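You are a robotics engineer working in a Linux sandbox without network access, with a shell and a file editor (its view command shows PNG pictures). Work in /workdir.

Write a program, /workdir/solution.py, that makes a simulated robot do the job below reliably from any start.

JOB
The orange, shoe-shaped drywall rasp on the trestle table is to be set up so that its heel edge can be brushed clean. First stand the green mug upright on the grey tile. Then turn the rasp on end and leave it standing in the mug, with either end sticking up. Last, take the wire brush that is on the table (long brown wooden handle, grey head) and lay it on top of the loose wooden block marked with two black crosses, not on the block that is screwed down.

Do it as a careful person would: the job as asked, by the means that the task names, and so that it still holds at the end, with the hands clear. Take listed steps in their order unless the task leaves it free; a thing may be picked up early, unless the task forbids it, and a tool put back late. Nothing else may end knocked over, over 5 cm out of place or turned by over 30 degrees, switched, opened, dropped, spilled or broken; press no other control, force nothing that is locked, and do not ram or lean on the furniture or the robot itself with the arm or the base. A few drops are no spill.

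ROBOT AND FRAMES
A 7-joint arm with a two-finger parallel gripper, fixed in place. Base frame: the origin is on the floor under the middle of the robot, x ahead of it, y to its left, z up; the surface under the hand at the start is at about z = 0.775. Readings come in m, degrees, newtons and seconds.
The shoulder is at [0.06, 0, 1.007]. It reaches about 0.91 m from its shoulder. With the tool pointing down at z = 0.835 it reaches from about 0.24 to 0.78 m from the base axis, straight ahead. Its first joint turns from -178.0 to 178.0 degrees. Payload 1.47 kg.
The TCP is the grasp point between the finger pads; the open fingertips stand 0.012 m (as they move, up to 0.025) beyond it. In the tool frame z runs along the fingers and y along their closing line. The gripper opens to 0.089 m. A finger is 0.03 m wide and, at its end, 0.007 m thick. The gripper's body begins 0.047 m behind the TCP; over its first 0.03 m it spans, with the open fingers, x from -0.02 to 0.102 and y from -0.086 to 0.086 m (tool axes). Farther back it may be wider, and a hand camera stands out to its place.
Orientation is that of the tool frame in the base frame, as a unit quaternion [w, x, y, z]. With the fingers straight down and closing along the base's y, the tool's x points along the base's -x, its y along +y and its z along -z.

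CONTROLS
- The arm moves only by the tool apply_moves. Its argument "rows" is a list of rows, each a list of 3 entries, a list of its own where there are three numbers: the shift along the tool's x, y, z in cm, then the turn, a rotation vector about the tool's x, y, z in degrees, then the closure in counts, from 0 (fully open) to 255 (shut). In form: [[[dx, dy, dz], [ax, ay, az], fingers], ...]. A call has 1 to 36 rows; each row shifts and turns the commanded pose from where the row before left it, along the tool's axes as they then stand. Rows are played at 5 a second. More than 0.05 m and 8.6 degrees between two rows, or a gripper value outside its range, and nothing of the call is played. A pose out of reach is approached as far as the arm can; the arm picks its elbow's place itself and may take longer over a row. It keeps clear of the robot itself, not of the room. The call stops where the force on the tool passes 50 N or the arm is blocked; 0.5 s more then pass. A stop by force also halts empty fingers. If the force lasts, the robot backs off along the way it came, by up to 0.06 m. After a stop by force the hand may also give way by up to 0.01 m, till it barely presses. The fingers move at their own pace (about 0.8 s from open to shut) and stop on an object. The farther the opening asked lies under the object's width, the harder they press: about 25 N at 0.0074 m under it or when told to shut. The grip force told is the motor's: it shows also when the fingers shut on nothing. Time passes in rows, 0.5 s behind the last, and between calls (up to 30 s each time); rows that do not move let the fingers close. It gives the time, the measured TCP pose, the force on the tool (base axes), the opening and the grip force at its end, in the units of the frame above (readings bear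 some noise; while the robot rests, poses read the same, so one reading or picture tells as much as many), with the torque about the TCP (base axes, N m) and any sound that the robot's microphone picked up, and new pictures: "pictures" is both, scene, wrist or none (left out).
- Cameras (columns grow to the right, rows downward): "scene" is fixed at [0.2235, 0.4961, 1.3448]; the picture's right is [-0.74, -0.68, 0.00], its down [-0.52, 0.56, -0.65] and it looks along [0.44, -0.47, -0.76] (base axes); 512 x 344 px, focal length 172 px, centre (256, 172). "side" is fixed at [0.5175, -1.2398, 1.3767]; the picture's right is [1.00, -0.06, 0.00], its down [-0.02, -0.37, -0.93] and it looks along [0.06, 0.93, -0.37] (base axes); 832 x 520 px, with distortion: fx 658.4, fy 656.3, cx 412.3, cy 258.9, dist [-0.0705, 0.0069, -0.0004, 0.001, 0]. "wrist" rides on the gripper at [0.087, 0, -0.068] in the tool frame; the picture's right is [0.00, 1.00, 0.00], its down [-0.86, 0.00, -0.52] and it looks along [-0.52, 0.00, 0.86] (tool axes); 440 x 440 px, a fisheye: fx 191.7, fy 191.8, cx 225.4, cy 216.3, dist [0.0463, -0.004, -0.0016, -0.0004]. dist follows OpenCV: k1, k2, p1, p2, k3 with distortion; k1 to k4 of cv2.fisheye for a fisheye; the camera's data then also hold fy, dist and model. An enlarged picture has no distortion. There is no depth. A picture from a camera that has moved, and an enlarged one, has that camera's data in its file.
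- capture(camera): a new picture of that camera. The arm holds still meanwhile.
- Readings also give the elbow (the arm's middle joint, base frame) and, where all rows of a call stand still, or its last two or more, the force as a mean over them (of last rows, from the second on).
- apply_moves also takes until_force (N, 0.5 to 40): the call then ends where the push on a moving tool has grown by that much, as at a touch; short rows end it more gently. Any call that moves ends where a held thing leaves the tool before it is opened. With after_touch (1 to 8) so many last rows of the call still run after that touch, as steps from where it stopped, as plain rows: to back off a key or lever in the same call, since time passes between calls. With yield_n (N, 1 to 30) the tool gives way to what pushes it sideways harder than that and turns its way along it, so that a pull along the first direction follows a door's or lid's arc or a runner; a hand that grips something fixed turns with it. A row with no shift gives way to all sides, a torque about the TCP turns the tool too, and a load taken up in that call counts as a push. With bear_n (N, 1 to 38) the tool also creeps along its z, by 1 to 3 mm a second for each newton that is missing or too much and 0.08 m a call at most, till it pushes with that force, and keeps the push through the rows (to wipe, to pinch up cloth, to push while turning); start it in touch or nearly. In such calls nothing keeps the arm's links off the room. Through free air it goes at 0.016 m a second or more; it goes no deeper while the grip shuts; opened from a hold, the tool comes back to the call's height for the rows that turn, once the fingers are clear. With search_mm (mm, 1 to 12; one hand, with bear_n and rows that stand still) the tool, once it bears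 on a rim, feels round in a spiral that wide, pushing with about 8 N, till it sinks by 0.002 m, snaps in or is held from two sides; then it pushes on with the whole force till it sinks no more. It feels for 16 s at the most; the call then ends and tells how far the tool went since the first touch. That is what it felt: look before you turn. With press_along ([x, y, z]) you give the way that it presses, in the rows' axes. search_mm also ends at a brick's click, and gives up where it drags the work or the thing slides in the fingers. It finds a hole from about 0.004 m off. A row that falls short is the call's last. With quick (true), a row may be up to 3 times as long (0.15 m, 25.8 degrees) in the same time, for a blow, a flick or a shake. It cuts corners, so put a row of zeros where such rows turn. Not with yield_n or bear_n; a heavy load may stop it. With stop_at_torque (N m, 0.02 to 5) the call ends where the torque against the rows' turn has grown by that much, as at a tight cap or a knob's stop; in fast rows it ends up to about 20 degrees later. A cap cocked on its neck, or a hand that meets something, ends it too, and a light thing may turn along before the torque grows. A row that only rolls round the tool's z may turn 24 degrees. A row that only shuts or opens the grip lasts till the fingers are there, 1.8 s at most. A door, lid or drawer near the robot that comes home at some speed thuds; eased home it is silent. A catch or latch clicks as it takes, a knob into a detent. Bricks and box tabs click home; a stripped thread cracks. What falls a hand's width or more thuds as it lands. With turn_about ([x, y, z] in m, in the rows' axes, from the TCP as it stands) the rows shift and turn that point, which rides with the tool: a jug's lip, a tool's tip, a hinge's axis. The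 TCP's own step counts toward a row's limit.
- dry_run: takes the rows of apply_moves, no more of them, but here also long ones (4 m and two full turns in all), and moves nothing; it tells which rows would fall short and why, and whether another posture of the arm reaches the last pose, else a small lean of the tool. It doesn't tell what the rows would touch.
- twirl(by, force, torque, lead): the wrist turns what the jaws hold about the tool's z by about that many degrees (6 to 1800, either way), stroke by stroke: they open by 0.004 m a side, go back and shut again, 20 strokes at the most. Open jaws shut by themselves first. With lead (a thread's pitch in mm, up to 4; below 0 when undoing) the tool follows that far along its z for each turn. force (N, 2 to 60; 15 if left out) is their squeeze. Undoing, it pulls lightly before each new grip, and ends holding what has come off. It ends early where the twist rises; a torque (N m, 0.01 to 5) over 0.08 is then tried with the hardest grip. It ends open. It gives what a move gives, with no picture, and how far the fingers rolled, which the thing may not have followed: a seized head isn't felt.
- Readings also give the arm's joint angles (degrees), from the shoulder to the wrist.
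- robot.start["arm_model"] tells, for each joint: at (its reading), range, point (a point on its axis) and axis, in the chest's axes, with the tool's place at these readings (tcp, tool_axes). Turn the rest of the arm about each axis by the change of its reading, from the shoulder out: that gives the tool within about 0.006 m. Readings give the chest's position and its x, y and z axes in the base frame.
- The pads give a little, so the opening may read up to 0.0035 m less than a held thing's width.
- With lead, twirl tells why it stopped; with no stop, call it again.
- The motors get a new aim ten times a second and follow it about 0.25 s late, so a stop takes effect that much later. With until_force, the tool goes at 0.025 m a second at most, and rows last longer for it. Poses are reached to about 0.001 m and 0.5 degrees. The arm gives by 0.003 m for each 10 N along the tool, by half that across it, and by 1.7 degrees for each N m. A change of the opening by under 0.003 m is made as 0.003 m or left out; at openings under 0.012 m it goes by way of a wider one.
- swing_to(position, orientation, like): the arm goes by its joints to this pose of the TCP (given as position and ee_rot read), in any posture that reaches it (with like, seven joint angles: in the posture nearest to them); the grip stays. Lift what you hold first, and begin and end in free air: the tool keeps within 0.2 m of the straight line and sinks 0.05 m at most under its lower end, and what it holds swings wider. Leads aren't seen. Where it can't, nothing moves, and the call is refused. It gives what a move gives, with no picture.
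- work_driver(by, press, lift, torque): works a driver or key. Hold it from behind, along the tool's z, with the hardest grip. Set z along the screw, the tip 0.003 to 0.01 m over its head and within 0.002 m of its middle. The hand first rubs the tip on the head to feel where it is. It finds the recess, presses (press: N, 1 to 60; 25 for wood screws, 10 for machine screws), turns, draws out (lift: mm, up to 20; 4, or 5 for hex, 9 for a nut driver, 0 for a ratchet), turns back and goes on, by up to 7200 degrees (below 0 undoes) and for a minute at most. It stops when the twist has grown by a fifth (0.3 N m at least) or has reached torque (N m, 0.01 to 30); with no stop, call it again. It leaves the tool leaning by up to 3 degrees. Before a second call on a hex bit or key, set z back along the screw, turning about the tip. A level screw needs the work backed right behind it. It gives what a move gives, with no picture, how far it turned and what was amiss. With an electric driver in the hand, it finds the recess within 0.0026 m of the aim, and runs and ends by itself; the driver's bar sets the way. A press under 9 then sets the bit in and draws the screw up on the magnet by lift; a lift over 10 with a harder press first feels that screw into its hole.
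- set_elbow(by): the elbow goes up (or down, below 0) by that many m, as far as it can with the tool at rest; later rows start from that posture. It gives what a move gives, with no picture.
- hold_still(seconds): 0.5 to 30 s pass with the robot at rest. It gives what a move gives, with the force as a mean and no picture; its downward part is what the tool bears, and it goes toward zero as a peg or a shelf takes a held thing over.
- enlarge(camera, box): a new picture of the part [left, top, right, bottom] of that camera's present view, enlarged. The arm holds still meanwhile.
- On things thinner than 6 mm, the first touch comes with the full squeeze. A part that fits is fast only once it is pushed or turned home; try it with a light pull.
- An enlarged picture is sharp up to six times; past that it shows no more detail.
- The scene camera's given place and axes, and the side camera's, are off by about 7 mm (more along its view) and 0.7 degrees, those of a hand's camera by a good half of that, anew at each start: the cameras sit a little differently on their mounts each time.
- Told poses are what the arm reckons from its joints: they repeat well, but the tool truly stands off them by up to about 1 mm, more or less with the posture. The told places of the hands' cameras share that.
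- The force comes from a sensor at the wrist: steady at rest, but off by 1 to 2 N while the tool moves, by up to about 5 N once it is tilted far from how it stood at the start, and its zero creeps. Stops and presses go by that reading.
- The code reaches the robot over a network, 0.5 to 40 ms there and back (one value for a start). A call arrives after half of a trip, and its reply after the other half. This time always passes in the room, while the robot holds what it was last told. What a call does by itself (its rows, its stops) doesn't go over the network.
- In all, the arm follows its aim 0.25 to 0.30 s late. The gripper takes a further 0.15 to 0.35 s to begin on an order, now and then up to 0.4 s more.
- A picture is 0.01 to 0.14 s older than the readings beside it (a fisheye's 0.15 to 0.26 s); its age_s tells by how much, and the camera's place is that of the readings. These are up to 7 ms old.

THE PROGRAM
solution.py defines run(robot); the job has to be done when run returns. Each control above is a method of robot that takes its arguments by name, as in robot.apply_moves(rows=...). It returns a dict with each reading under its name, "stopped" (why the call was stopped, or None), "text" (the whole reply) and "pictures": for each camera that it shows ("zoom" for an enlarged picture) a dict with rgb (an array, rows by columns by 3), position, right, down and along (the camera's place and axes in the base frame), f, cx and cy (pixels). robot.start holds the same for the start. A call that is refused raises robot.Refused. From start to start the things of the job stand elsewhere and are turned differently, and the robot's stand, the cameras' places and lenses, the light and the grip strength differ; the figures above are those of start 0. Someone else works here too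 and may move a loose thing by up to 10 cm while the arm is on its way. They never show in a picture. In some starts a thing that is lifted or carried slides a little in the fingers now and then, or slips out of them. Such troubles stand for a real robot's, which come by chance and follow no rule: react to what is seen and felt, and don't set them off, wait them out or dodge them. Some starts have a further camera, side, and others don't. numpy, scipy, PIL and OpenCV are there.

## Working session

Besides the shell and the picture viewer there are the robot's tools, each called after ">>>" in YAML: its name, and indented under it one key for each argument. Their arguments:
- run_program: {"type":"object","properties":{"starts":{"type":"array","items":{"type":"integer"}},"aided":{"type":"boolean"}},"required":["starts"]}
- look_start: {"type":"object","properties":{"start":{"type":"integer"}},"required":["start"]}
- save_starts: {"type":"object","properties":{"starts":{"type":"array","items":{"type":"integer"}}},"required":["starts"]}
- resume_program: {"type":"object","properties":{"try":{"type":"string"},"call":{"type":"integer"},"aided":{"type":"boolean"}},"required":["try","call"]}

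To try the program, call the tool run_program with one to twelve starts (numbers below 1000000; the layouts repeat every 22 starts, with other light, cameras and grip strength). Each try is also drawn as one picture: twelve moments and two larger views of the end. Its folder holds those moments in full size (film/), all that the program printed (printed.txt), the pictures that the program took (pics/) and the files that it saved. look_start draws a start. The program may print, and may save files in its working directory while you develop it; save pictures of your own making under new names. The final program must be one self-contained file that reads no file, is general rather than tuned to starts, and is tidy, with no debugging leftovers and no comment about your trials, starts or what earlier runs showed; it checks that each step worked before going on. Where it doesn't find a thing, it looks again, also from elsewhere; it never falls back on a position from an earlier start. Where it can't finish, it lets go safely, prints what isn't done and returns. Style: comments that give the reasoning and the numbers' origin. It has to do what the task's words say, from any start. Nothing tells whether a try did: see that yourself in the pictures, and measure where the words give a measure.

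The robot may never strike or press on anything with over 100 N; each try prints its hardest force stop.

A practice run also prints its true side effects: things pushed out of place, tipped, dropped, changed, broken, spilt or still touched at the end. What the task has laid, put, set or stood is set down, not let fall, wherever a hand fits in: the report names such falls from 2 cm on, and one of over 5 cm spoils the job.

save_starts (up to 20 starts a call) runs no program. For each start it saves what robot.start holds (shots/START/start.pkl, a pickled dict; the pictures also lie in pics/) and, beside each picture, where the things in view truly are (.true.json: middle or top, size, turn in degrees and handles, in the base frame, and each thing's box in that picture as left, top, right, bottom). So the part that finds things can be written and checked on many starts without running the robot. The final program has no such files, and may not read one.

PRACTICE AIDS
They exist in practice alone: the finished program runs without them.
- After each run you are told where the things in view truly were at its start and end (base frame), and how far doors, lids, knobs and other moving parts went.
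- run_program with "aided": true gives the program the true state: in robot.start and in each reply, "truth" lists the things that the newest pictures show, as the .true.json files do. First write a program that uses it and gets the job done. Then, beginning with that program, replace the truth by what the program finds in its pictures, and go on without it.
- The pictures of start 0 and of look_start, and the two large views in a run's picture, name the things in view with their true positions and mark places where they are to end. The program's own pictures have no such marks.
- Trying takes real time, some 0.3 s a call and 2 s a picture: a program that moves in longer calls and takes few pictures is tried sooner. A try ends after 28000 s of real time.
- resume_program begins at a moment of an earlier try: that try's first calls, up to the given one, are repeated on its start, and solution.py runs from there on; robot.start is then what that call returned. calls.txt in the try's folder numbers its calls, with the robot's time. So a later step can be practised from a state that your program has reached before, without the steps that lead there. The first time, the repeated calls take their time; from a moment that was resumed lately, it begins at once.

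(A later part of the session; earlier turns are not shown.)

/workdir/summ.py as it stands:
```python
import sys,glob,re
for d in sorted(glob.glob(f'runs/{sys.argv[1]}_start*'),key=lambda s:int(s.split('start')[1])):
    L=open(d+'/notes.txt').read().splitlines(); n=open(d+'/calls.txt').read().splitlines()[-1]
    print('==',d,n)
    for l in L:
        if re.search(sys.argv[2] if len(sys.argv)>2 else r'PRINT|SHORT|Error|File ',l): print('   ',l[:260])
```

>>> run_program:
  starts: [120,121,122,123,124,125,126,127,128,129,130,131]
  aided: true

```text
start 120: the program ran to its end; ended at 452 s after 262 calls; force stops 0; side effects: none; picture: runs/030_start120/film.png
truly, at the start (base frame, m): mug middle [0.422, -0.13, 0.822], turned -92.0 degrees; floor tile middle [0.546, 0.004, 0.779], turned -43.0 degrees; drywall rasp middle [0.838, -0.029, 0.798], turned -34.0 degrees; wire brush middle [0.163, -0.501, 0.788], turned 87.0 degrees; marked block middle [0.606, -0.661, 0.794], turned 142.0 degrees; screw gun middle [0.588, -0.389, 0.809], turned 30.0 degrees; screw gun direction switch middle [0.584, -0.374, 0.812], slid to 0.0 (shut 0.0, open 0.008); screw gun chuck middle [0.644, -0.295, 0.807], turned to -0.0 degrees (shut 0.0, open 360.0); wire nut middle [0.626, -0.23, 0.788], turned -45.0 degrees; carpenter pencil middle [0.417, -0.417, 0.779], turned 45.0 degrees; screw gun trigger middle [0.607, -0.389, 0.809], slid to -0.0 (shut 0.0, open 0.008); wire nut middle [0.675, -0.244, 0.788], turned -45.0 degrees
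truly, at the end (base frame, m): mug middle [0.558, -0.008, 0.831], turned -37.0 degrees; floor tile middle [0.546, 0.004, 0.779], turned -43.0 degrees; drywall rasp middle [0.542, -0.006, 0.857], turned 83.0 degrees; wire brush middle [0.601, -0.663, 0.826], turned 152.0 degrees; marked block middle [0.606, -0.661, 0.794], turned 142.0 degrees; wire nut middle [0.626, -0.23, 0.788], turned -45.0 degrees; third cleat screw middle [0.728, -0.191, 0.808], slid to -0.0 (shut 0.0, open 0.016); second cleat screw middle [0.764, -0.155, 0.819], slid to 0.0 (shut 0.0, open 0.01); wire nut middle [0.675, -0.244, 0.788], turned -45.0 degrees; first cleat screw middle [0.799, -0.12, 0.819], slid to 0.0 (shut 0.0, open 0.01); screw gun chuck middle [0.644, -0.295, 0.807], turned to -0.0 degrees (shut 0.0, open 360.0); screw gun direction switch middle [0.584, -0.374, 0.812], slid to 0.0 (shut 0.0, open 0.008); screw gun middle [0.588, -0.389, 0.809], turned 30.0 degrees
truly, parts that move: screw gun direction switch slides from 0 (shut) to 8 (open) mm: 0 at the start, 0 to 0 on the way, 0 at the end; screw gun chuck turns from 0 (shut) to 360 (open) degrees: -0 at the start, -0 to -0 on the way, -0 at the end; screw gun trigger slides from 0 (shut) to 8 (open) mm: -0 at the start, -0 to -0 on the way, -0 at the end; pack six release button turns from 0 (shut) to 12 (open) degrees: -0 at the start, -0 to -0 on the way, -0 at the end; table charger switch turns from 0 (shut) to 52 (open) degrees: -0 at the start, -0 to -0 on the way, -0 at the end; third cleat screw slides from 0 (shut) to 16 (open) mm: -0 at the start, -0 to -0 on the way, -0 at the end; first cleat screw slides from 0 (shut) to 10 (open) mm: 0 at the start, 0 to 0 on the way, 0 at the end; second cleat screw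 slides from 0 (shut) to 10 (open) mm: 0 at the start, 0 to 0 on the way, 0 at the end
Trying again: the rasp slipped out of the fingers.
Trying again: the brush slipped out of the fingers.
Trying again: the brush slipped out of the fingers.
Trying again: a finger touched something beside the brush.

start 121: the program ran to its end; ended at 322 s after 191 calls; force stops 0; side effects: none; picture: runs/030_start121/film.png
truly, at the start (base frame, m): mug middle [0.311, -0.245, 0.822], turned 71.0 degrees; floor tile middle [0.556, -0.136, 0.779], turned 140.0 degrees; drywall rasp middle [0.898, -0.035, 0.798], turned -40.0 degrees; wire brush middle [0.187, -0.437, 0.788], turned -160.0 degrees; marked block middle [0.615, -0.629, 0.794], turned -35.0 degrees; screw gun middle [0.588, -0.389, 0.809], turned 30.0 degrees; screw gun direction switch middle [0.584, -0.374, 0.812], slid to 0.0 (shut 0.0, open 0.008); carpenter pencil middle [0.417, -0.417, 0.779], turned 45.0 degrees; wire nut middle [0.626, -0.23, 0.788], turned -45.0 degrees; screw gun chuck middle [0.644, -0.295, 0.807], turned to -0.0 degrees (shut 0.0, open 360.0); screw gun trigger middle [0.607, -0.389, 0.809], slid to -0.0 (shut 0.0, open 0.008); wire nut middle [0.675, -0.244, 0.788], turned -45.0 degrees; chalk line reel middle [0.507, -0.515, 0.792], turned 15.0 degrees
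truly, at the end (base frame, m): mug middle [0.545, -0.122, 0.831], turned 129.0 degrees; floor tile middle [0.556, -0.136, 0.779], turned 140.0 degrees; drywall rasp middle [0.554, -0.144, 0.857], turned 76.0 degrees; wire brush middle [0.619, -0.629, 0.826], turned 136.0 degrees; marked block middle [0.615, -0.629, 0.794], turned -35.0 degrees; wire nut middle [0.626, -0.23, 0.788], turned -45.0 degrees; screw gun chuck middle [0.644, -0.295, 0.807], turned to -0.0 degrees (shut 0.0, open 360.0); wire nut middle [0.675, -0.244, 0.788], turned -45.0 degrees; third cleat screw middle [0.728, -0.191, 0.808], slid to -0.0 (shut 0.0, open 0.016); second cleat screw middle [0.764, -0.155, 0.819], slid to 0.0 (shut 0.0, open 0.01); screw gun direction switch middle [0.584, -0.374, 0.812], slid to 0.0 (shut 0.0, open 0.008); screw gun middle [0.588, -0.389, 0.809], turned 30.0 degrees; screw gun trigger middle [0.607, -0.389, 0.809], slid to -0.0 (shut 0.0, open 0.008); first cleat screw middle [0.799, -0.12, 0.819], slid to 0.0 (shut 0.0, open 0.01); carpenter pencil middle [0.417, -0.417, 0.779], turned 45.0 degrees; single wall box middle [0.806, -0.311, 0.81], turned -35.0 degrees
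truly, parts that move: screw gun direction switch slides from 0 (shut) to 8 (open) mm: 0 at the start, 0 to 0 on the way, 0 at the end; screw gun chuck turns from 0 (shut) to 360 (open) degrees: -0 at the start, -0 to -0 on the way, -0 at the end; screw gun trigger slides from 0 (shut) to 8 (open) mm: -0 at the start, -0 to -0 on the way, -0 at the end; pack six release button turns from 0 (shut) to 12 (open) degrees: -0 at the start, -0 to -0 on the way, -0 at the end; table charger switch turns from 0 (shut) to 52 (open) degrees: -0 at the start, -0 to -0 on the way, -0 at the end; third cleat screw slides from 0 (shut) to 16 (open) mm: -0 at the start, -0 to -0 on the way, -0 at the end; pack five release button turns from 0 (shut) to 12 (open) degrees: -0 at the start, -0 to -0 on the way, -0 at the end; first cleat screw slides from 0 (shut) to 10 (open) mm: 0 at the start, 0 to 0 on the way, 0 at the end
Trying again: the mug is no longer where it was.

start 122: the program ran to its end; ended at 336 s after 204 calls; force stops 0; side effects: none; picture: runs/030_start122/film.png
truly, at the start (base frame, m): mug middle [0.492, 0.146, 0.822], turned 71.0 degrees; floor tile middle [0.393, 0.539, 0.779], turned 1.0 degrees; drywall rasp middle [0.607, 0.601, 0.798], turned 32.0 degrees; wire brush middle [0.438, -0.11, 0.788], turned 140.0 degrees; marked block middle [0.88, -0.01, 0.794], turned 10.0 degrees
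truly, at the end (base frame, m): mug middle [0.393, 0.555, 0.831], turned 97.0 degrees; floor tile middle [0.393, 0.539, 0.779], turned 1.0 degrees; drywall rasp middle [0.401, 0.532, 0.857], turned 135.0 degrees; wire brush middle [0.894, -0.006, 0.826], turned -169.0 degrees; marked block middle [0.88, -0.01, 0.794], turned 10.0 degrees; first cleat screw middle [0.65, 0.48, 0.819], slid to 0.0 (shut 0.0, open 0.01); second cleat screw middle [0.65, 0.43, 0.819], slid to 0.0 (shut 0.0, open 0.01); wire nut middle [0.605, 0.28, 0.788], turned 0.0 degrees; wire nut middle [0.65, 0.305, 0.788], turned 0.0 degrees; screwdriver middle [0.69, 0.685, 0.787], turned 2.0 degrees; screw gun chuck middle [0.664, 0.246, 0.807], turned to -0.0 degrees (shut 0.0, open 360.0)
truly, parts that move: screw gun chuck turns from 0 (shut) to 360 (open) degrees: -0 at the start, -0 to -0 on the way, -0 at the end; third cleat screw slides from 0 (shut) to 16 (open) mm: -0 at the start, -0 to -0 on the way, -0 at the end; screw gun direction switch slides from 0 (shut) to 8 (open) mm: 0 at the start, 0 to 0 on the way, 0 at the end; screw gun trigger slides from 0 (shut) to 8 (open) mm: -0 at the start, -0 to -0 on the way, -0 at the end; pack six release button turns from 0 (shut) to 12 (open) degrees: -0 at the start, -0 to -0 on the way, -0 at the end; table charger switch turns from 0 (shut) to 52 (open) degrees: -0 at the start, -0 to -0 on the way, -0 at the end; pack five release button turns from 0 (shut) to 12 (open) degrees: -0 at the start, -0 to -0 on the way, -0 at the end; first cleat screw slides from 0 (shut) to 10 (open) mm: 0 at the start, 0 to 0 on the way, 0 at the end
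Trying again: the rasp is no longer where it was.

start 123: the program ran to its end; ended at 403 s after 239 calls; force stops 0; side effects: none; picture: runs/030_start123/film.png
truly, at the start (base frame, m): mug middle [0.35, -0.174, 0.822], turned -169.0 degrees; floor tile middle [0.648, 0.091, 0.779], turned 47.0 degrees; drywall rasp middle [0.845, -0.003, 0.798], turned 154.0 degrees; wire brush middle [0.204, -0.4, 0.788], turned 77.0 degrees; marked block middle [0.56, -0.681, 0.794], turned 133.0 degrees; carpenter pencil middle [0.417, -0.417, 0.779], turned 45.0 degrees; battery pack middle [0.357, -0.597, 0.861], turned -135.0 degrees; screw gun middle [0.588, -0.389, 0.809], turned 30.0 degrees; screw gun direction switch middle [0.584, -0.374, 0.812], slid to 0.0 (shut 0.0, open 0.008); screw gun trigger middle [0.607, -0.389, 0.809], slid to -0.0 (shut 0.0, open 0.008); pack six release button middle [0.317, -0.638, 0.86], turned to -0.0 degrees (shut 0.0, open 12.0); chalk line reel middle [0.507, -0.515, 0.792], turned 15.0 degrees
truly, at the end (base frame, m): mug middle [0.632, 0.079, 0.831], turned -138.0 degrees; floor tile middle [0.648, 0.091, 0.779], turned 47.0 degrees; drywall rasp middle [0.656, 0.09, 0.856], turned 1.0 degrees; wire brush middle [0.56, -0.685, 0.826], turned 133.0 degrees; marked block middle [0.56, -0.681, 0.794], turned 133.0 degrees; first cleat screw middle [0.799, -0.12, 0.819], slid to 0.0 (shut 0.0, open 0.01); second cleat screw middle [0.764, -0.155, 0.819], slid to 0.0 (shut 0.0, open 0.01); wire nut middle [0.626, -0.23, 0.788], turned -45.0 degrees; wire nut middle [0.675, -0.244, 0.788], turned -45.0 degrees; screwdriver middle [0.972, -0.003, 0.787], turned -43.0 degrees; screw gun chuck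 middle [0.644, -0.295, 0.807], turned to -0.0 degrees (shut 0.0, open 360.0)
truly, parts that move: screw gun direction switch slides from 0 (shut) to 8 (open) mm: 0 at the start, 0 to 0 on the way, 0 at the end; screw gun trigger slides from 0 (shut) to 8 (open) mm: -0 at the start, -0 to -0 on the way, -0 at the end; pack six release button turns from 0 (shut) to 12 (open) degrees: -0 at the start, -0 to -0 on the way, -0 at the end; table charger switch turns from 0 (shut) to 52 (open) degrees: -0 at the start, -0 to -0 on the way, -0 at the end; screw gun chuck turns from 0 (shut) to 360 (open) degrees: -0 at the start, -0 to -0 on the way, -0 at the end; third cleat screw slides from 0 (shut) to 16 (open) mm: -0 at the start, -0 to -0 on the way, -0 at the end; pack five release button turns from 0 (shut) to 12 (open) degrees: -0 at the start, -0 to -0 on the way, -0 at the end; second cleat screw slides from 0 (shut) to 10 (open) mm: 0 at the start, 0 to 0 on the way, 0 at the end
Trying again: the mug is no longer where it was.
Trying again: the rasp slipped out of the fingers.
Trying again: the rasp slipped out of the fingers.

start 124: the program ran to its end; ended at 340 s after 199 calls; force stops 0; side effects: none; picture: runs/030_start124/film.png
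truly, at the start (base frame, m): mug middle [0.334, -0.263, 0.822], turned 119.0 degrees; floor tile middle [0.652, -0.059, 0.779], turned -145.0 degrees; drywall rasp middle [0.898, -0.035, 0.798], turned -40.0 degrees; wire brush middle [0.145, -0.36, 0.788], turned 29.0 degrees; marked block middle [0.615, -0.629, 0.794], turned -35.0 degrees; wire nut middle [0.626, -0.23, 0.788], turned -45.0 degrees
truly, at the end (base frame, m): mug middle [0.636, -0.054, 0.831], turned 159.0 degrees; floor tile middle [0.652, -0.059, 0.779], turned -145.0 degrees; drywall rasp middle [0.65, -0.068, 0.857], turned 75.0 degrees; wire brush middle [0.63, -0.632, 0.826], turned 156.0 degrees; marked block middle [0.615, -0.629, 0.794], turned -35.0 degrees; second cleat screw middle [0.764, -0.155, 0.819], slid to 0.0 (shut 0.0, open 0.01); wire nut middle [0.626, -0.23, 0.788], turned -45.0 degrees; first cleat screw middle [0.799, -0.12, 0.819], slid to 0.0 (shut 0.0, open 0.01); wire nut middle [0.675, -0.244, 0.788], turned -45.0 degrees; screw gun chuck middle [0.644, -0.295, 0.807], turned to -0.0 degrees (shut 0.0, open 360.0); screw gun direction switch middle [0.584, -0.374, 0.812], slid to 0.0 (shut 0.0, open 0.008); screw gun middle [0.588, -0.389, 0.809], turned 30.0 degrees; screw gun trigger middle [0.607, -0.389, 0.809], slid to -0.0 (shut 0.0, open 0.008); single wall box middle [0.806, -0.311, 0.81], turned -35.0 degrees; screwdriver middle [0.972, -0.003, 0.787], turned -43.0 degrees; seam tape roll middle [0.955, -0.148, 0.799], turned -45.0 degrees
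truly, parts that move: pack six release button turns from 0 (shut) to 12 (open) degrees: -0 at the start, -0 to -0 on the way, -0 at the end; table charger switch turns from 0 (shut) to 52 (open) degrees: -0 at the start, -0 to -0 on the way, -0 at the end; screw gun direction switch slides from 0 (shut) to 8 (open) mm: 0 at the start, 0 to 0 on the way, 0 at the end; screw gun trigger slides from 0 (shut) to 8 (open) mm: -0 at the start, -0 to -0 on the way, -0 at the end; screw gun chuck turns from 0 (shut) to 360 (open) degrees: -0 at the start, -0 to -0 on the way, -0 at the end; third cleat screw slides from 0 (shut) to 16 (open) mm: -0 at the start, -0 to -0 on the way, -0 at the end; first cleat screw slides from 0 (shut) to 10 (open) mm: 0 at the start, 0 to 0 on the way, 0 at the end; second cleat screw slides from 0 (shut) to 10 (open) mm: 0 at the start, 0 to 0 on the way, 0 at the end
Trying again: the rasp is no longer where it was.

start 125: the program ran to its end; ended at 317 s after 180 calls; force stops 0; side effects: none; picture: runs/030_start125/film.png
truly, at the start (base frame, m): mug middle [0.333, -0.342, 0.822], turned 145.0 degrees; floor tile middle [0.531, -0.094, 0.779], turned -116.0 degrees; drywall rasp middle [0.848, 0.034, 0.798], turned 131.0 degrees; wire brush middle [0.156, -0.484, 0.788], turned -148.0 degrees; marked block middle [0.615, -0.629, 0.794], turned -35.0 degrees; battery pack middle [0.357, -0.597, 0.861], turned -135.0 degrees; carpenter pencil middle [0.417, -0.417, 0.779], turned 45.0 degrees; table charger switch middle [0.288, -0.641, 0.837], turned to -0.0 degrees (shut 0.0, open 52.0); screw gun middle [0.588, -0.389, 0.809], turned 30.0 degrees; table charger middle [0.333, -0.615, 0.803], turned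 -135.0 degrees; screw gun direction switch middle [0.584, -0.374, 0.812], slid to 0.0 (shut 0.0, open 0.008); chalk line reel middle [0.507, -0.515, 0.792], turned 15.0 degrees; screw gun trigger middle [0.607, -0.389, 0.809], slid to -0.0 (shut 0.0, open 0.008)
truly, at the end (base frame, m): mug middle [0.513, -0.095, 0.831], turned -180.0 degrees; floor tile middle [0.531, -0.094, 0.779], turned -116.0 degrees; drywall rasp middle [0.526, -0.106, 0.855], turned -112.0 degrees; wire brush middle [0.621, -0.631, 0.826], turned 146.0 degrees; marked block middle [0.615, -0.629, 0.794], turned -35.0 degrees; wire nut middle [0.626, -0.23, 0.788], turned -45.0 degrees; screw gun chuck middle [0.644, -0.295, 0.807], turned to -0.0 degrees (shut 0.0, open 360.0); wire nut middle [0.675, -0.244, 0.788], turned -45.0 degrees; third cleat screw middle [0.728, -0.191, 0.808], slid to -0.0 (shut 0.0, open 0.016); second cleat screw middle [0.764, -0.155, 0.819], slid to 0.0 (shut 0.0, open 0.01); screw gun middle [0.588, -0.389, 0.809], turned 30.0 degrees; screw gun direction switch middle [0.584, -0.374, 0.812], slid to 0.0 (shut 0.0, open 0.008); first cleat screw middle [0.799, -0.12, 0.819], slid to 0.0 (shut 0.0, open 0.01); screw gun trigger middle [0.607, -0.389, 0.809], slid to -0.0 (shut 0.0, open 0.008); carpenter pencil middle [0.417, -0.417, 0.779], turned 45.0 degrees
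truly, parts that move: table charger switch turns from 0 (shut) to 52 (open) degrees: -0 at the start, -0 to -0 on the way, -0 at the end; screw gun direction switch slides from 0 (shut) to 8 (open) mm: 0 at the start, 0 to 0 on the way, 0 at the end; screw gun trigger slides from 0 (shut) to 8 (open) mm: -0 at the start, -0 to -0 on the way, -0 at the end; pack six release button turns from 0 (shut) to 12 (open) degrees: -0 at the start, -0 to -0 on the way, -0 at the end; screw gun chuck turns from 0 (shut) to 360 (open) degrees: -0 at the start, -0 to -0 on the way, -0 at the end; third cleat screw slides from 0 (shut) to 16 (open) mm: -0 at the start, -0 to -0 on the way, -0 at the end; pack five release button turns from 0 (shut) to 12 (open) degrees: -0 at the start, -0 to -0 on the way, -0 at the end; second cleat screw slides from 0 (shut) to 10 (open) mm: 0 at the start, 0 to 0 on the way, 0 at the end

start 126: the program ran to its end; ended at 301 s after 178 calls; force stops 0; side effects: none; picture: runs/030_start126/film.png
truly, at the start (base frame, m): mug middle [0.365, -0.247, 0.822], turned -98.0 degrees; floor tile middle [0.519, -0.116, 0.779], turned -146.0 degrees; drywall rasp middle [0.844, -0.019, 0.798], turned 115.0 degrees; wire brush middle [0.1, -0.484, 0.788], turned -165.0 degrees; marked block middle [0.615, -0.629, 0.794], turned -35.0 degrees
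truly, at the end (base frame, m): mug middle [0.532, -0.127, 0.831], turned -44.0 degrees; floor tile middle [0.519, -0.116, 0.779], turned -146.0 degrees; drywall rasp middle [0.516, -0.126, 0.855], turned -104.0 degrees; wire brush middle [0.629, -0.634, 0.826], turned 125.0 degrees; marked block middle [0.615, -0.629, 0.794], turned -35.0 degrees; wire nut middle [0.626, -0.23, 0.788], turned -45.0 degrees; screw gun chuck middle [0.644, -0.295, 0.807], turned to -0.0 degrees (shut 0.0, open 360.0); wire nut middle [0.675, -0.244, 0.788], turned -45.0 degrees; third cleat screw middle [0.728, -0.191, 0.808], slid to -0.0 (shut 0.0, open 0.016); screw gun middle [0.588, -0.389, 0.809], turned 30.0 degrees; screw gun direction switch middle [0.584, -0.374, 0.812], slid to 0.0 (shut 0.0, open 0.008); second cleat screw middle [0.764, -0.155, 0.819], slid to 0.0 (shut 0.0, open 0.01); screw gun trigger middle [0.607, -0.389, 0.809], slid to -0.0 (shut 0.0, open 0.008); first cleat screw middle [0.799, -0.12, 0.819], slid to 0.0 (shut 0.0, open 0.01); carpenter pencil middle [0.417, -0.417, 0.779], turned 45.0 degrees
truly, parts that move: pack six release button turns from 0 (shut) to 12 (open) degrees: -0 at the start, -0 to -0 on the way, -0 at the end; table charger switch turns from 0 (shut) to 52 (open) degrees: -0 at the start, -0 to -0 on the way, -0 at the end; screw gun direction switch slides from 0 (shut) to 8 (open) mm: 0 at the start, 0 to 0 on the way, 0 at the end; screw gun trigger slides from 0 (shut) to 8 (open) mm: -0 at the start, -0 to -0 on the way, -0 at the end; screw gun chuck turns from 0 (shut) to 360 (open) degrees: -0 at the start, -0 to -0 on the way, -0 at the end; first cleat screw slides from 0 (shut) to 10 (open) mm: 0 at the start, 0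 to 0 on the way, 0 at the end; second cleat screw slides from 0 (shut) to 10 (open) mm: 0 at the start, 0 to 0 on the way, 0 at the end; pack five release button turns from 0 (shut) to 12 (open) degrees: -0 at the start, -0 to -0 on the way, -0 at the end

start 127: the program ran to its end; ended at 289 s after 172 calls; force stops 0; side effects: none; picture: runs/030_start127/film.png
truly, at the start (base frame, m): mug middle [0.467, 0.233, 0.822], turned 147.0 degrees; floor tile middle [0.431, 0.534, 0.779], turned 94.0 degrees; drywall rasp middle [0.602, 0.599, 0.798], turned 4.0 degrees; wire brush middle [0.539, -0.337, 0.788], turned -106.0 degrees; marked block middle [0.88, -0.01, 0.794], turned 10.0 degrees; carpenter pencil middle [0.59, 0.0, 0.779], turned 90.0 degrees; screw gun middle [0.691, 0.141, 0.809], turned 75.0 degrees; battery pack middle [0.675, -0.17, 0.861], turned -90.0 degrees; screw gun direction switch middle [0.678, 0.148, 0.812], slid to 0.0 (shut 0.0, open 0.008)
truly, at the end (base frame, m): mug middle [0.402, 0.524, 0.831], turned -163.0 degrees; floor tile middle [0.431, 0.534, 0.779], turned 93.0 degrees; drywall rasp middle [0.425, 0.524, 0.857], turned 135.0 degrees; wire brush middle [0.896, -0.004, 0.826], turned -169.0 degrees; marked block middle [0.88, -0.01, 0.794], turned 10.0 degrees; first cleat screw middle [0.65, 0.48, 0.819], slid to 0.0 (shut 0.0, open 0.01); wire nut middle [0.605, 0.28, 0.788], turned 0.0 degrees; wire nut middle [0.65, 0.305, 0.788], turned 0.0 degrees; screwdriver middle [0.69, 0.685, 0.787], turned 2.0 degrees; screw gun chuck middle [0.664, 0.246, 0.807], turned to -0.0 degrees (shut 0.0, open 360.0)
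truly, parts that move: screw gun direction switch slides from 0 (shut) to 8 (open) mm: 0 at the start, 0 to 0 on the way, 0 at the end; screw gun chuck turns from 0 (shut) to 360 (open) degrees: -0 at the start, -0 to -0 on the way, -0 at the end; third cleat screw slides from 0 (shut) to 16 (open) mm: -0 at the start, -0 to -0 on the way, -0 at the end; screw gun trigger slides from 0 (shut) to 8 (open) mm: -0 at the start, -0 to -0 on the way, -0 at the end; pack six release button turns from 0 (shut) to 12 (open) degrees: -0 at the start, -0 to -0 on the way, -0 at the end; table charger switch turns from 0 (shut) to 52 (open) degrees: -0 at the start, -0 to -0 on the way, -0 at the end; pack five release button turns from 0 (shut) to 12 (open) degrees: -0 at the start, -0 to -0 on the way, -0 at the end; first cleat screw slides from 0 (shut) to 10 (open) mm: 0 at the start, 0 to 0 on the way, 0 at the end

start 128: the program ran to its end; ended at 310 s after 177 calls; force stops 0; side effects: none; picture: runs/030_start128/film.png
truly, at the start (base frame, m): mug middle [0.3, -0.3, 0.822], turned 145.0 degrees; floor tile middle [0.673, 0.095, 0.779], turned 108.0 degrees; drywall rasp middle [0.898, -0.035, 0.798], turned -40.0 degrees; wire brush middle [0.105, -0.593, 0.788], turned -94.0 degrees; marked block middle [0.602, -0.678, 0.794], turned -57.0 degrees
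truly, at the end (base frame, m): mug middle [0.656, 0.087, 0.831], turned -160.0 degrees; floor tile middle [0.673, 0.095, 0.779], turned 108.0 degrees; drywall rasp middle [0.674, 0.085, 0.857], turned 94.0 degrees; wire brush middle [0.586, -0.647, 0.826], turned -36.0 degrees; marked block middle [0.602, -0.678, 0.794], turned -57.0 degrees; wire nut middle [0.626, -0.23, 0.788], turned -45.0 degrees; screwdriver middle [0.972, -0.004, 0.787], turned -43.0 degrees; wire nut middle [0.675, -0.244, 0.788], turned -45.0 degrees; screw gun chuck middle [0.643, -0.295, 0.807], turned to -0.0 degrees (shut 0.0, open 360.0)
truly, parts that move: pack six release button turns from 0 (shut) to 12 (open) degrees: -0 at the start, -0 to -0 on the way, -0 at the end; table charger switch turns from 0 (shut) to 52 (open) degrees: -0 at the start, -0 to -0 on the way, -0 at the end; screw gun direction switch slides from 0 (shut) to 8 (open) mm: 0 at the start, 0 to 0 on the way, 0 at the end; screw gun trigger slides from 0 (shut) to 8 (open) mm: -0 at the start, -0 to -0 on the way, -0 at the end; screw gun chuck turns from 0 (shut) to 360 (open) degrees: -0 at the start, -0 to -0 on the way, -0 at the end; third cleat screw slides from 0 (shut) to 16 (open) mm: -0 at the start, -0 to -0 on the way, -0 at the end; pack five release button turns from 0 (shut) to 12 (open) degrees: -0 at the start, -0 to -0 on the way, -0 at the end; first cleat screw slides from 0 (shut) to 10 (open) mm: 0 at the start, 0 to 0 on the way, 0 at the end

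start 129: the program ran to its end; ended at 299 s after 174 calls; force stops 0; side effects: none; picture: runs/030_start129/film.png
truly, at the start (base frame, m): mug middle [0.363, -0.179, 0.822], turned 131.0 degrees; floor tile middle [0.496, -0.067, 0.779], turned 160.0 degrees; drywall rasp middle [0.866, -0.039, 0.798], turned 127.0 degrees; wire brush middle [0.328, -0.286, 0.788], turned -47.0 degrees; marked block middle [0.615, -0.629, 0.794], turned -35.0 degrees
truly, at the end (base frame, m): mug middle [0.481, -0.061, 0.831], turned 156.0 degrees; floor tile middle [0.496, -0.067, 0.779], turned 160.0 degrees; drywall rasp middle [0.494, -0.08, 0.855], turned -103.0 degrees; wire brush middle [0.6, -0.615, 0.826], turned -24.0 degrees; marked block middle [0.615, -0.629, 0.794], turned -35.0 degrees; wire nut middle [0.626, -0.23, 0.788], turned -45.0 degrees; screw gun chuck middle [0.644, -0.295, 0.807], turned to -0.0 degrees (shut 0.0, open 360.0); wire nut middle [0.675, -0.244, 0.788], turned -45.0 degrees; third cleat screw middle [0.728, -0.191, 0.808], slid to -0.0 (shut 0.0, open 0.016); second cleat screw middle [0.764, -0.155, 0.819], slid to 0.0 (shut 0.0, open 0.01); screw gun middle [0.588, -0.389, 0.809], turned 30.0 degrees; screw gun direction switch middle [0.584, -0.374, 0.812], slid to 0.0 (shut 0.0, open 0.008); first cleat screw middle [0.799, -0.12, 0.819], slid to 0.0 (shut 0.0, open 0.01); screw gun trigger middle [0.607, -0.389, 0.809], slid to -0.0 (shut 0.0, open 0.008); carpenter pencil middle [0.417, -0.417, 0.779], turned 45.0 degrees
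truly, parts that move: pack six release button turns from 0 (shut) to 12 (open) degrees: -0 at the start, -0 to -0 on the way, -0 at the end; table charger switch turns from 0 (shut) to 52 (open) degrees: -0 at the start, -0 to -0 on the way, -0 at the end; screw gun direction switch slides from 0 (shut) to 8 (open) mm: 0 at the start, 0 to 0 on the way, 0 at the end; screw gun trigger slides from 0 (shut) to 8 (open) mm: -0 at the start, -0 to -0 on the way, -0 at the end; screw gun chuck turns from 0 (shut) to 360 (open) degrees: -0 at the start, -0 to -0 on the way, -0 at the end; third cleat screw slides from 0 (shut) to 16 (open) mm: -0 at the start, -0 to -0 on the way, -0 at the end; pack five release button turns from 0 (shut) to 12 (open) degrees: -0 at the start, -0 to -0 on the way, -0 at the end; second cleat screw slides from 0 (shut) to 10 (open) mm: 0 at the start, 0 to 0 on the way, 0 at the end

start 130: the program ran to its end; ended at 272 s after 165 calls; force stops 0; side effects: none; picture: runs/030_start130/film.png
truly, at the start (base frame, m): mug middle [0.387, 0.162, 0.822], turned -107.0 degrees; floor tile middle [0.451, 0.365, 0.779], turned -126.0 degrees; drywall rasp middle [0.583, 0.577, 0.798], turned -133.0 degrees; wire brush middle [0.451, -0.214, 0.788], turned -179.0 degrees; marked block middle [0.912, -0.039, 0.794], turned -177.0 degrees; battery pack middle [0.675, -0.17, 0.861], turned -90.0 degrees; carpenter pencil middle [0.59, 0.0, 0.779], turned 90.0 degrees
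truly, at the end (base frame, m): mug middle [0.445, 0.349, 0.831], turned -107.0 degrees; floor tile middle [0.451, 0.365, 0.779], turned -126.0 degrees; drywall rasp middle [0.442, 0.374, 0.855], turned 138.0 degrees; wire brush middle [0.903, -0.042, 0.826], turned -177.0 degrees; marked block middle [0.912, -0.039, 0.794], turned -177.0 degrees; wire nut middle [0.605, 0.28, 0.788], turned 0.0 degrees; third cleat screw middle [0.65, 0.38, 0.808], slid to -0.0 (shut 0.0, open 0.016); second cleat screw middle [0.65, 0.43, 0.819], slid to 0.0 (shut 0.0, open 0.01); wire nut middle [0.65, 0.305, 0.788], turned 0.0 degrees; screw gun chuck middle [0.664, 0.246, 0.807], turned to -0.0 degrees (shut 0.0, open 360.0); first cleat screw middle [0.65, 0.48, 0.819], slid to 0.0 (shut 0.0, open 0.01); screw gun direction switch middle [0.678, 0.148, 0.812], slid to 0.0 (shut 0.0, open 0.008); screw gun middle [0.691, 0.141, 0.809], turned 75.0 degrees; screw gun trigger middle [0.704, 0.154, 0.809], slid to -0.0 (shut 0.0, open 0.008)
truly, parts that move: pack six release button turns from 0 (shut) to 12 (open) degrees: -0 at the start, -0 to -0 on the way, -0 at the end; table charger switch turns from 0 (shut) to 52 (open) degrees: -0 at the start, -0 to -0 on the way, -0 at the end; screw gun direction switch slides from 0 (shut) to 8 (open) mm: 0 at the start, 0 to 0 on the way, 0 at the end; screw gun trigger slides from 0 (shut) to 8 (open) mm: -0 at the start, -0 to -0 on the way, -0 at the end; screw gun chuck turns from 0 (shut) to 360 (open) degrees: -0 at the start, -0 to -0 on the way, -0 at the end; third cleat screw slides from 0 (shut) to 16 (open) mm: -0 at the start, -0 to -0 on the way, -0 at the end; first cleat screw slides from 0 (shut) to 10 (open) mm: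 0 at the start, 0 to 0 on the way, 0 at the end; second cleat screw slides from 0 (shut) to 10 (open) mm: 0 at the start, 0 to 0 on the way, 0 at the end

start 131: the program ran to its end; ended at 329 s after 185 calls; force stops 0; side effects: none; picture: runs/030_start131/film.png
truly, at the start (base frame, m): mug middle [0.262, -0.334, 0.822], turned 114.0 degrees; floor tile middle [0.549, -0.008, 0.779], turned 132.0 degrees; drywall rasp middle [0.866, -0.005, 0.798], turned 120.0 degrees; wire brush middle [0.064, -0.535, 0.788], turned -142.0 degrees; marked block middle [0.589, -0.674, 0.794], turned 131.0 degrees; screw gun middle [0.588, -0.389, 0.809], turned 30.0 degrees; screw gun direction switch middle [0.584, -0.375, 0.812], slid to 0.0 (shut 0.0, open 0.008); carpenter pencil middle [0.417, -0.417, 0.779], turned 45.0 degrees; screw gun trigger middle [0.607, -0.389, 0.809], slid to -0.0 (shut 0.0, open 0.008); screw gun chuck middle [0.643, -0.295, 0.807], turned to -0.0 degrees (shut 0.0, open 360.0); wire nut middle [0.626, -0.23, 0.788], turned -45.0 degrees; battery pack middle [0.357, -0.598, 0.861], turned -135.0 degrees; chalk line reel middle [0.507, -0.515, 0.792], turned 15.0 degrees
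truly, at the end (base frame, m): mug middle [0.533, -0.005, 0.831], turned 163.0 degrees; floor tile middle [0.549, -0.008, 0.779], turned 132.0 degrees; drywall rasp middle [0.548, -0.022, 0.855], turned -98.0 degrees; wire brush middle [0.589, -0.675, 0.826], turned -69.0 degrees; marked block middle [0.589, -0.674, 0.794], turned 131.0 degrees; wire nut middle [0.626, -0.23, 0.788], turned -45.0 degrees; second cleat screw middle [0.764, -0.156, 0.819], slid to 0.0 (shut 0.0, open 0.01); wire nut middle [0.675, -0.244, 0.788], turned -45.0 degrees; first cleat screw middle [0.799, -0.12, 0.819], slid to 0.0 (shut 0.0, open 0.01); screw gun chuck middle [0.643, -0.295, 0.807], turned to -0.0 degrees (shut 0.0, open 360.0); screw gun direction switch middle [0.584, -0.375, 0.812], slid to 0.0 (shut 0.0, open 0.008); screw gun middle [0.588, -0.389, 0.809], turned 30.0 degrees
truly, parts that move: screw gun direction switch slides from 0 (shut) to 8 (open) mm: 0 at the start, 0 to 0 on the way, 0 at the end; screw gun trigger slides from 0 (shut) to 8 (open) mm: -0 at the start, -0 to -0 on the way, -0 at the end; screw gun chuck turns from 0 (shut) to 360 (open) degrees: -0 at the start, -0 to -0 on the way, -0 at the end; pack six release button turns from 0 (shut) to 12 (open) degrees: -0 at the start, -0 to -0 on the way, -0 at the end; table charger switch turns from 0 (shut) to 52 (open) degrees: -0 at the start, -0 to -0 on the way, -0 at the end; third cleat screw slides from 0 (shut) to 16 (open) mm: -0 at the start, -0 to -0 on the way, -0 at the end; pack five release button turns from 0 (shut) to 12 (open) degrees: -0 at the start, -0 to -0 on the way, -0 at the end; second cleat screw slides from 0 (shut) to 10 (open) mm: 0 at the start, 0 to 0 on the way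, 0 at the end
```

```bash
cd /workdir && python3 summ.py 030 'PRINT|SHORT|Error|touch |orange|felt' | cut -c1-130
```

```text
== runs/030_start120 262 452.1 s capture
    [c89 v32] touch True [-0.0003, 0.0, 0.0002, 0.0061, -0.148, 0.0262] {'stopped': "stopped in row 6: the force on the tool chang
    [c105 v36] PRINT Trying again: the rasp slipped out of the fingers.
    [c110 v38] orange 0.0000
    [c133 v46] touch True [0.0003, -0.0003, -0.0018, 0.0238, 0.048, -0.045] {'stopped': "stopped in row 8: the force on the tool c
    [c140 v48] orange 0.3438
    [c180 v64] PRINT Trying again: the brush slipped out of the fingers.
    [c203 v72] PRINT Trying again: the brush slipped out of the fingers.
    [c221 v79] SHORT [0.0011, 0.0008, 0.0587, -0.1983, 0.0612, -0.1993] {'stopped': None, 't': 372.4, 'wrist_force': [2.4, -1.7, 1
    [c223 v79] PRINT Trying again: a finger touched something beside the brush.
    [c251 v88] touch True [-0.0005, -0.0008, 0.0017, 0.4353, -0.1269, 0.2653] {'stopped': "stopped in row 6: the force on the tool
    [c262 v91] orange 0.3336
== runs/030_start121 191 322.5 s capture
    [c80 v30] PRINT Trying again: the mug is no longer where it was.
    [c105 v38] touch True [0.0004, 0.0, 0.0, -0.0841, 0.1224, -0.1478] {'stopped': "stopped in row 7: the force on the tool change
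    [c132 v47] touch True [0.0006, 0.0002, -0.0025, -0.0869, 0.0749, -0.0247] {'stopped': "stopped in row 8: the force on the tool
    [c139 v49] orange 0.3226
    [c182 v66] touch True [-0.0002, -0.0005, 0.0002, 0.3571, 0.0563, 0.1804] {'stopped': "stopped in row 7: the force on the tool 
    [c191 v69] orange 0.3235
== runs/030_start122 204 336.1 s capture
    [c96 v36] touch True [0.0005, 0.0004, 0.0004, 0.266, -0.0526, 0.0733] {'stopped': "stopped in row 7: the force on the tool cha
    [c106 v39] PRINT Trying again: the rasp is no longer where it was.
    [c121 v42] touch True [0.0004, 0.0005, 0.0002, 0.1119, 0.1944, -0.1766] {'stopped': "stopped in row 7: the force on the tool c
    [c147 v50] touch True [0.0004, 0.0003, -0.0028, -0.0537, -0.5229, 0.0853] {'stopped': "stopped in row 8: the force on the tool
    [c154 v52] orange 0.3346
    [c195 v69] touch True [-0.0001, -0.0005, -0.0002, -0.0296, -0.0983, 0.3586] {'stopped': "stopped in row 8: the force on the to
    [c204 v72] orange 0.3429
== runs/030_start123 239 402.7 s capture
    [c88 v34] PRINT Trying again: the mug is no longer where it was.
    [c111 v42] touch True [-0.0004, -0.0003, 0.0028, 0.1097, -0.1559, -0.0075] {'stopped': "stopped in row 5: the force on the too
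    [c127 v46] PRINT Trying again: the rasp slipped out of the fingers.
    [c132 v48] orange 0.0000
    [c150 v55] PRINT Trying again: the rasp slipped out of the fingers.
    [c155 v57] orange 0.0000
    [c178 v65] touch True [-0.0005, 0.0012, 0.0004, -0.0027, -0.1572, -0.0349] {'stopped': "stopped in row 7: the force on the too
    [c185 v67] orange 0.2774
    [c228 v84] touch True [-0.0002, -0.0004, -0.0, -0.1478, -0.1483, -0.1698] {'stopped': "stopped in row 7: the force on the tool
    [c239 v87] orange 0.2765
== runs/030_start124 199 340.1 s capture
    [c102 v37] touch True [0.0003, -0.0002, 0.0002, 0.299, 0.2307, 0.0444] {'stopped': "stopped in row 7: the force on the tool ch
    [c112 v40] PRINT Trying again: the rasp is no longer where it was.
    [c136 v48] touch True [-0.0001, 0.0006, -0.0015, -0.0756, -0.1808, 0.1172] {'stopped': "stopped in row 8: the force on the too
    [c143 v50] orange 0.3410
    [c183 v66] felt leg 0.0210
    [c188 v67] touch True [0.0003, 0.0003, 0.0, 0.2992, 0.0809, -0.0459] {'stopped': "stopped in row 8: the force on the tool chan
    [c199 v70] orange 0.3484
== runs/030_start125 180 317.0 s capture
    [c94 v35] touch True [0.0003, 0.0004, 0.0002, 0.0428, 0.0598, 0.0692] {'stopped': "stopped in row 7: the force on the tool cha
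    [c121 v44] touch True [0.0001, -0.0001, -0.0034, -0.0116, 0.0034, -0.2144] {'stopped': "stopped in row 8: the force on the too
    [c128 v46] orange 0.2295
    [c171 v63] touch True [0.0006, -0.0001, 0.0007, -0.3567, 0.0927, -0.0598] {'stopped': "stopped in row 7: the force on the tool
    [c180 v66] orange 0.2267
== runs/030_start126 178 301.4 s capture
    [c92 v33] touch True [-0.0, 0.0004, 0.002, 0.2058, -0.3208, -0.0626] {'stopped': "stopped in row 5: the force on the tool chan
    [c119 v42] touch True [-0.0003, -0.0001, -0.0015, -0.1262, -0.0443, -0.0557] {'stopped': "stopped in row 7: the force on the t
    [c126 v44] orange 0.2359
    [c169 v61] touch True [-0.0001, 0.0001, 0.0009, -0.3841, -0.117, -0.0481] {'stopped': "stopped in row 8: the force on the tool
    [c178 v64] orange 0.2387
== runs/030_start127 172 288.7 s capture
    [c96 v36] touch True [0.0007, 0.001, 0.0005, 0.0416, -0.2718, -0.1133] {'stopped': "stopped in row 7: the force on the tool ch
    [c115 v41] touch True [0.0006, 0.0006, -0.0019, -0.0277, -0.1527, -0.0524] {'stopped': "stopped in row 7: the force on the too
    [c122 v43] orange 0.3263
    [c163 v60] touch True [0.0007, -0.0001, 0.0002, 0.1821, -0.0075, -0.1022] {'stopped': "stopped in row 7: the force on the tool
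    [c172 v63] orange 0.3318
== runs/030_start128 177 310.0 s capture
    [c97 v36] touch True [0.0003, 0.0002, 0.0, 0.3351, -0.3863, 0.0471] {'stopped': "stopped in row 7: the force on the tool chang
    [c116 v41] touch True [-0.0, 0.0007, 0.0034, 0.0, -0.4785, 0.0] {'stopped': "stopped in row 5: the force on the tool changed b
    [c123 v43] orange 0.3235
    [c166 v60] touch True [-0.0004, -0.0, 0.0056, -0.2483, -0.1182, -0.0642] {'stopped': "stopped in row 4: the force on the tool 
    [c177 v63] orange 0.3281
== runs/030_start129 174 298.9 s capture
    [c89 v32] touch True [0.0004, 0.0002, 0.0005, -0.2562, -0.1801, -0.1617] {'stopped': "stopped in row 6: the force on the tool 
    [c116 v41] touch True [-0.0003, 0.0002, -0.0029, 0.4023, -0.1112, 0.1403] {'stopped': "stopped in row 9: the force on the tool
    [c123 v43] orange 0.2359
    [c160 v59] felt leg 0.0250
    [c165 v60] touch True [0.0005, -0.0004, 0.0, 0.0011, 0.0789, 0.101] {'stopped': "stopped in row 7: the force on the tool chang
    [c174 v63] orange 0.2304
== runs/030_start130 165 272.0 s capture
    [c89 v32] touch True [0.0001, -0.0006, 0.0006, -0.1377, -0.1176, 0.0524] {'stopped': "stopped in row 6: the force on the tool 
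    [c108 v37] touch True [-0.0004, 0.0002, -0.0024, -0.0845, -0.0833, 0.2916] {'stopped': "stopped in row 8: the force on the too
    [c115 v39] orange 0.2369
    [c156 v56] touch True [0.0008, 0.0001, 0.0035, -0.1814, 0.1479, 0.0216] {'stopped': "stopped in row 6: the force on the tool c
    [c165 v59] orange 0.2406
== runs/030_start131 185 329.2 s capture
    [c97 v36] touch True [0.001, -0.0007, 0.0034, -0.2583, -0.0982, -0.1241] {'stopped': "stopped in row 5: the force on the tool 
    [c124 v45] touch True [0.0004, 0.0006, -0.0048, 0.0346, -0.3304, -0.1326] {'stopped': "stopped in row 10: the force on the too
    [c131 v47] orange 0.2212
    [c174 v64] touch True [0.0003, 0.0001, 0.0007, 0.3025, 0.1513, 0.0772] {'stopped': "stopped in row 6: the force on the tool ch
    [c185 v67] orange 0.2221
```

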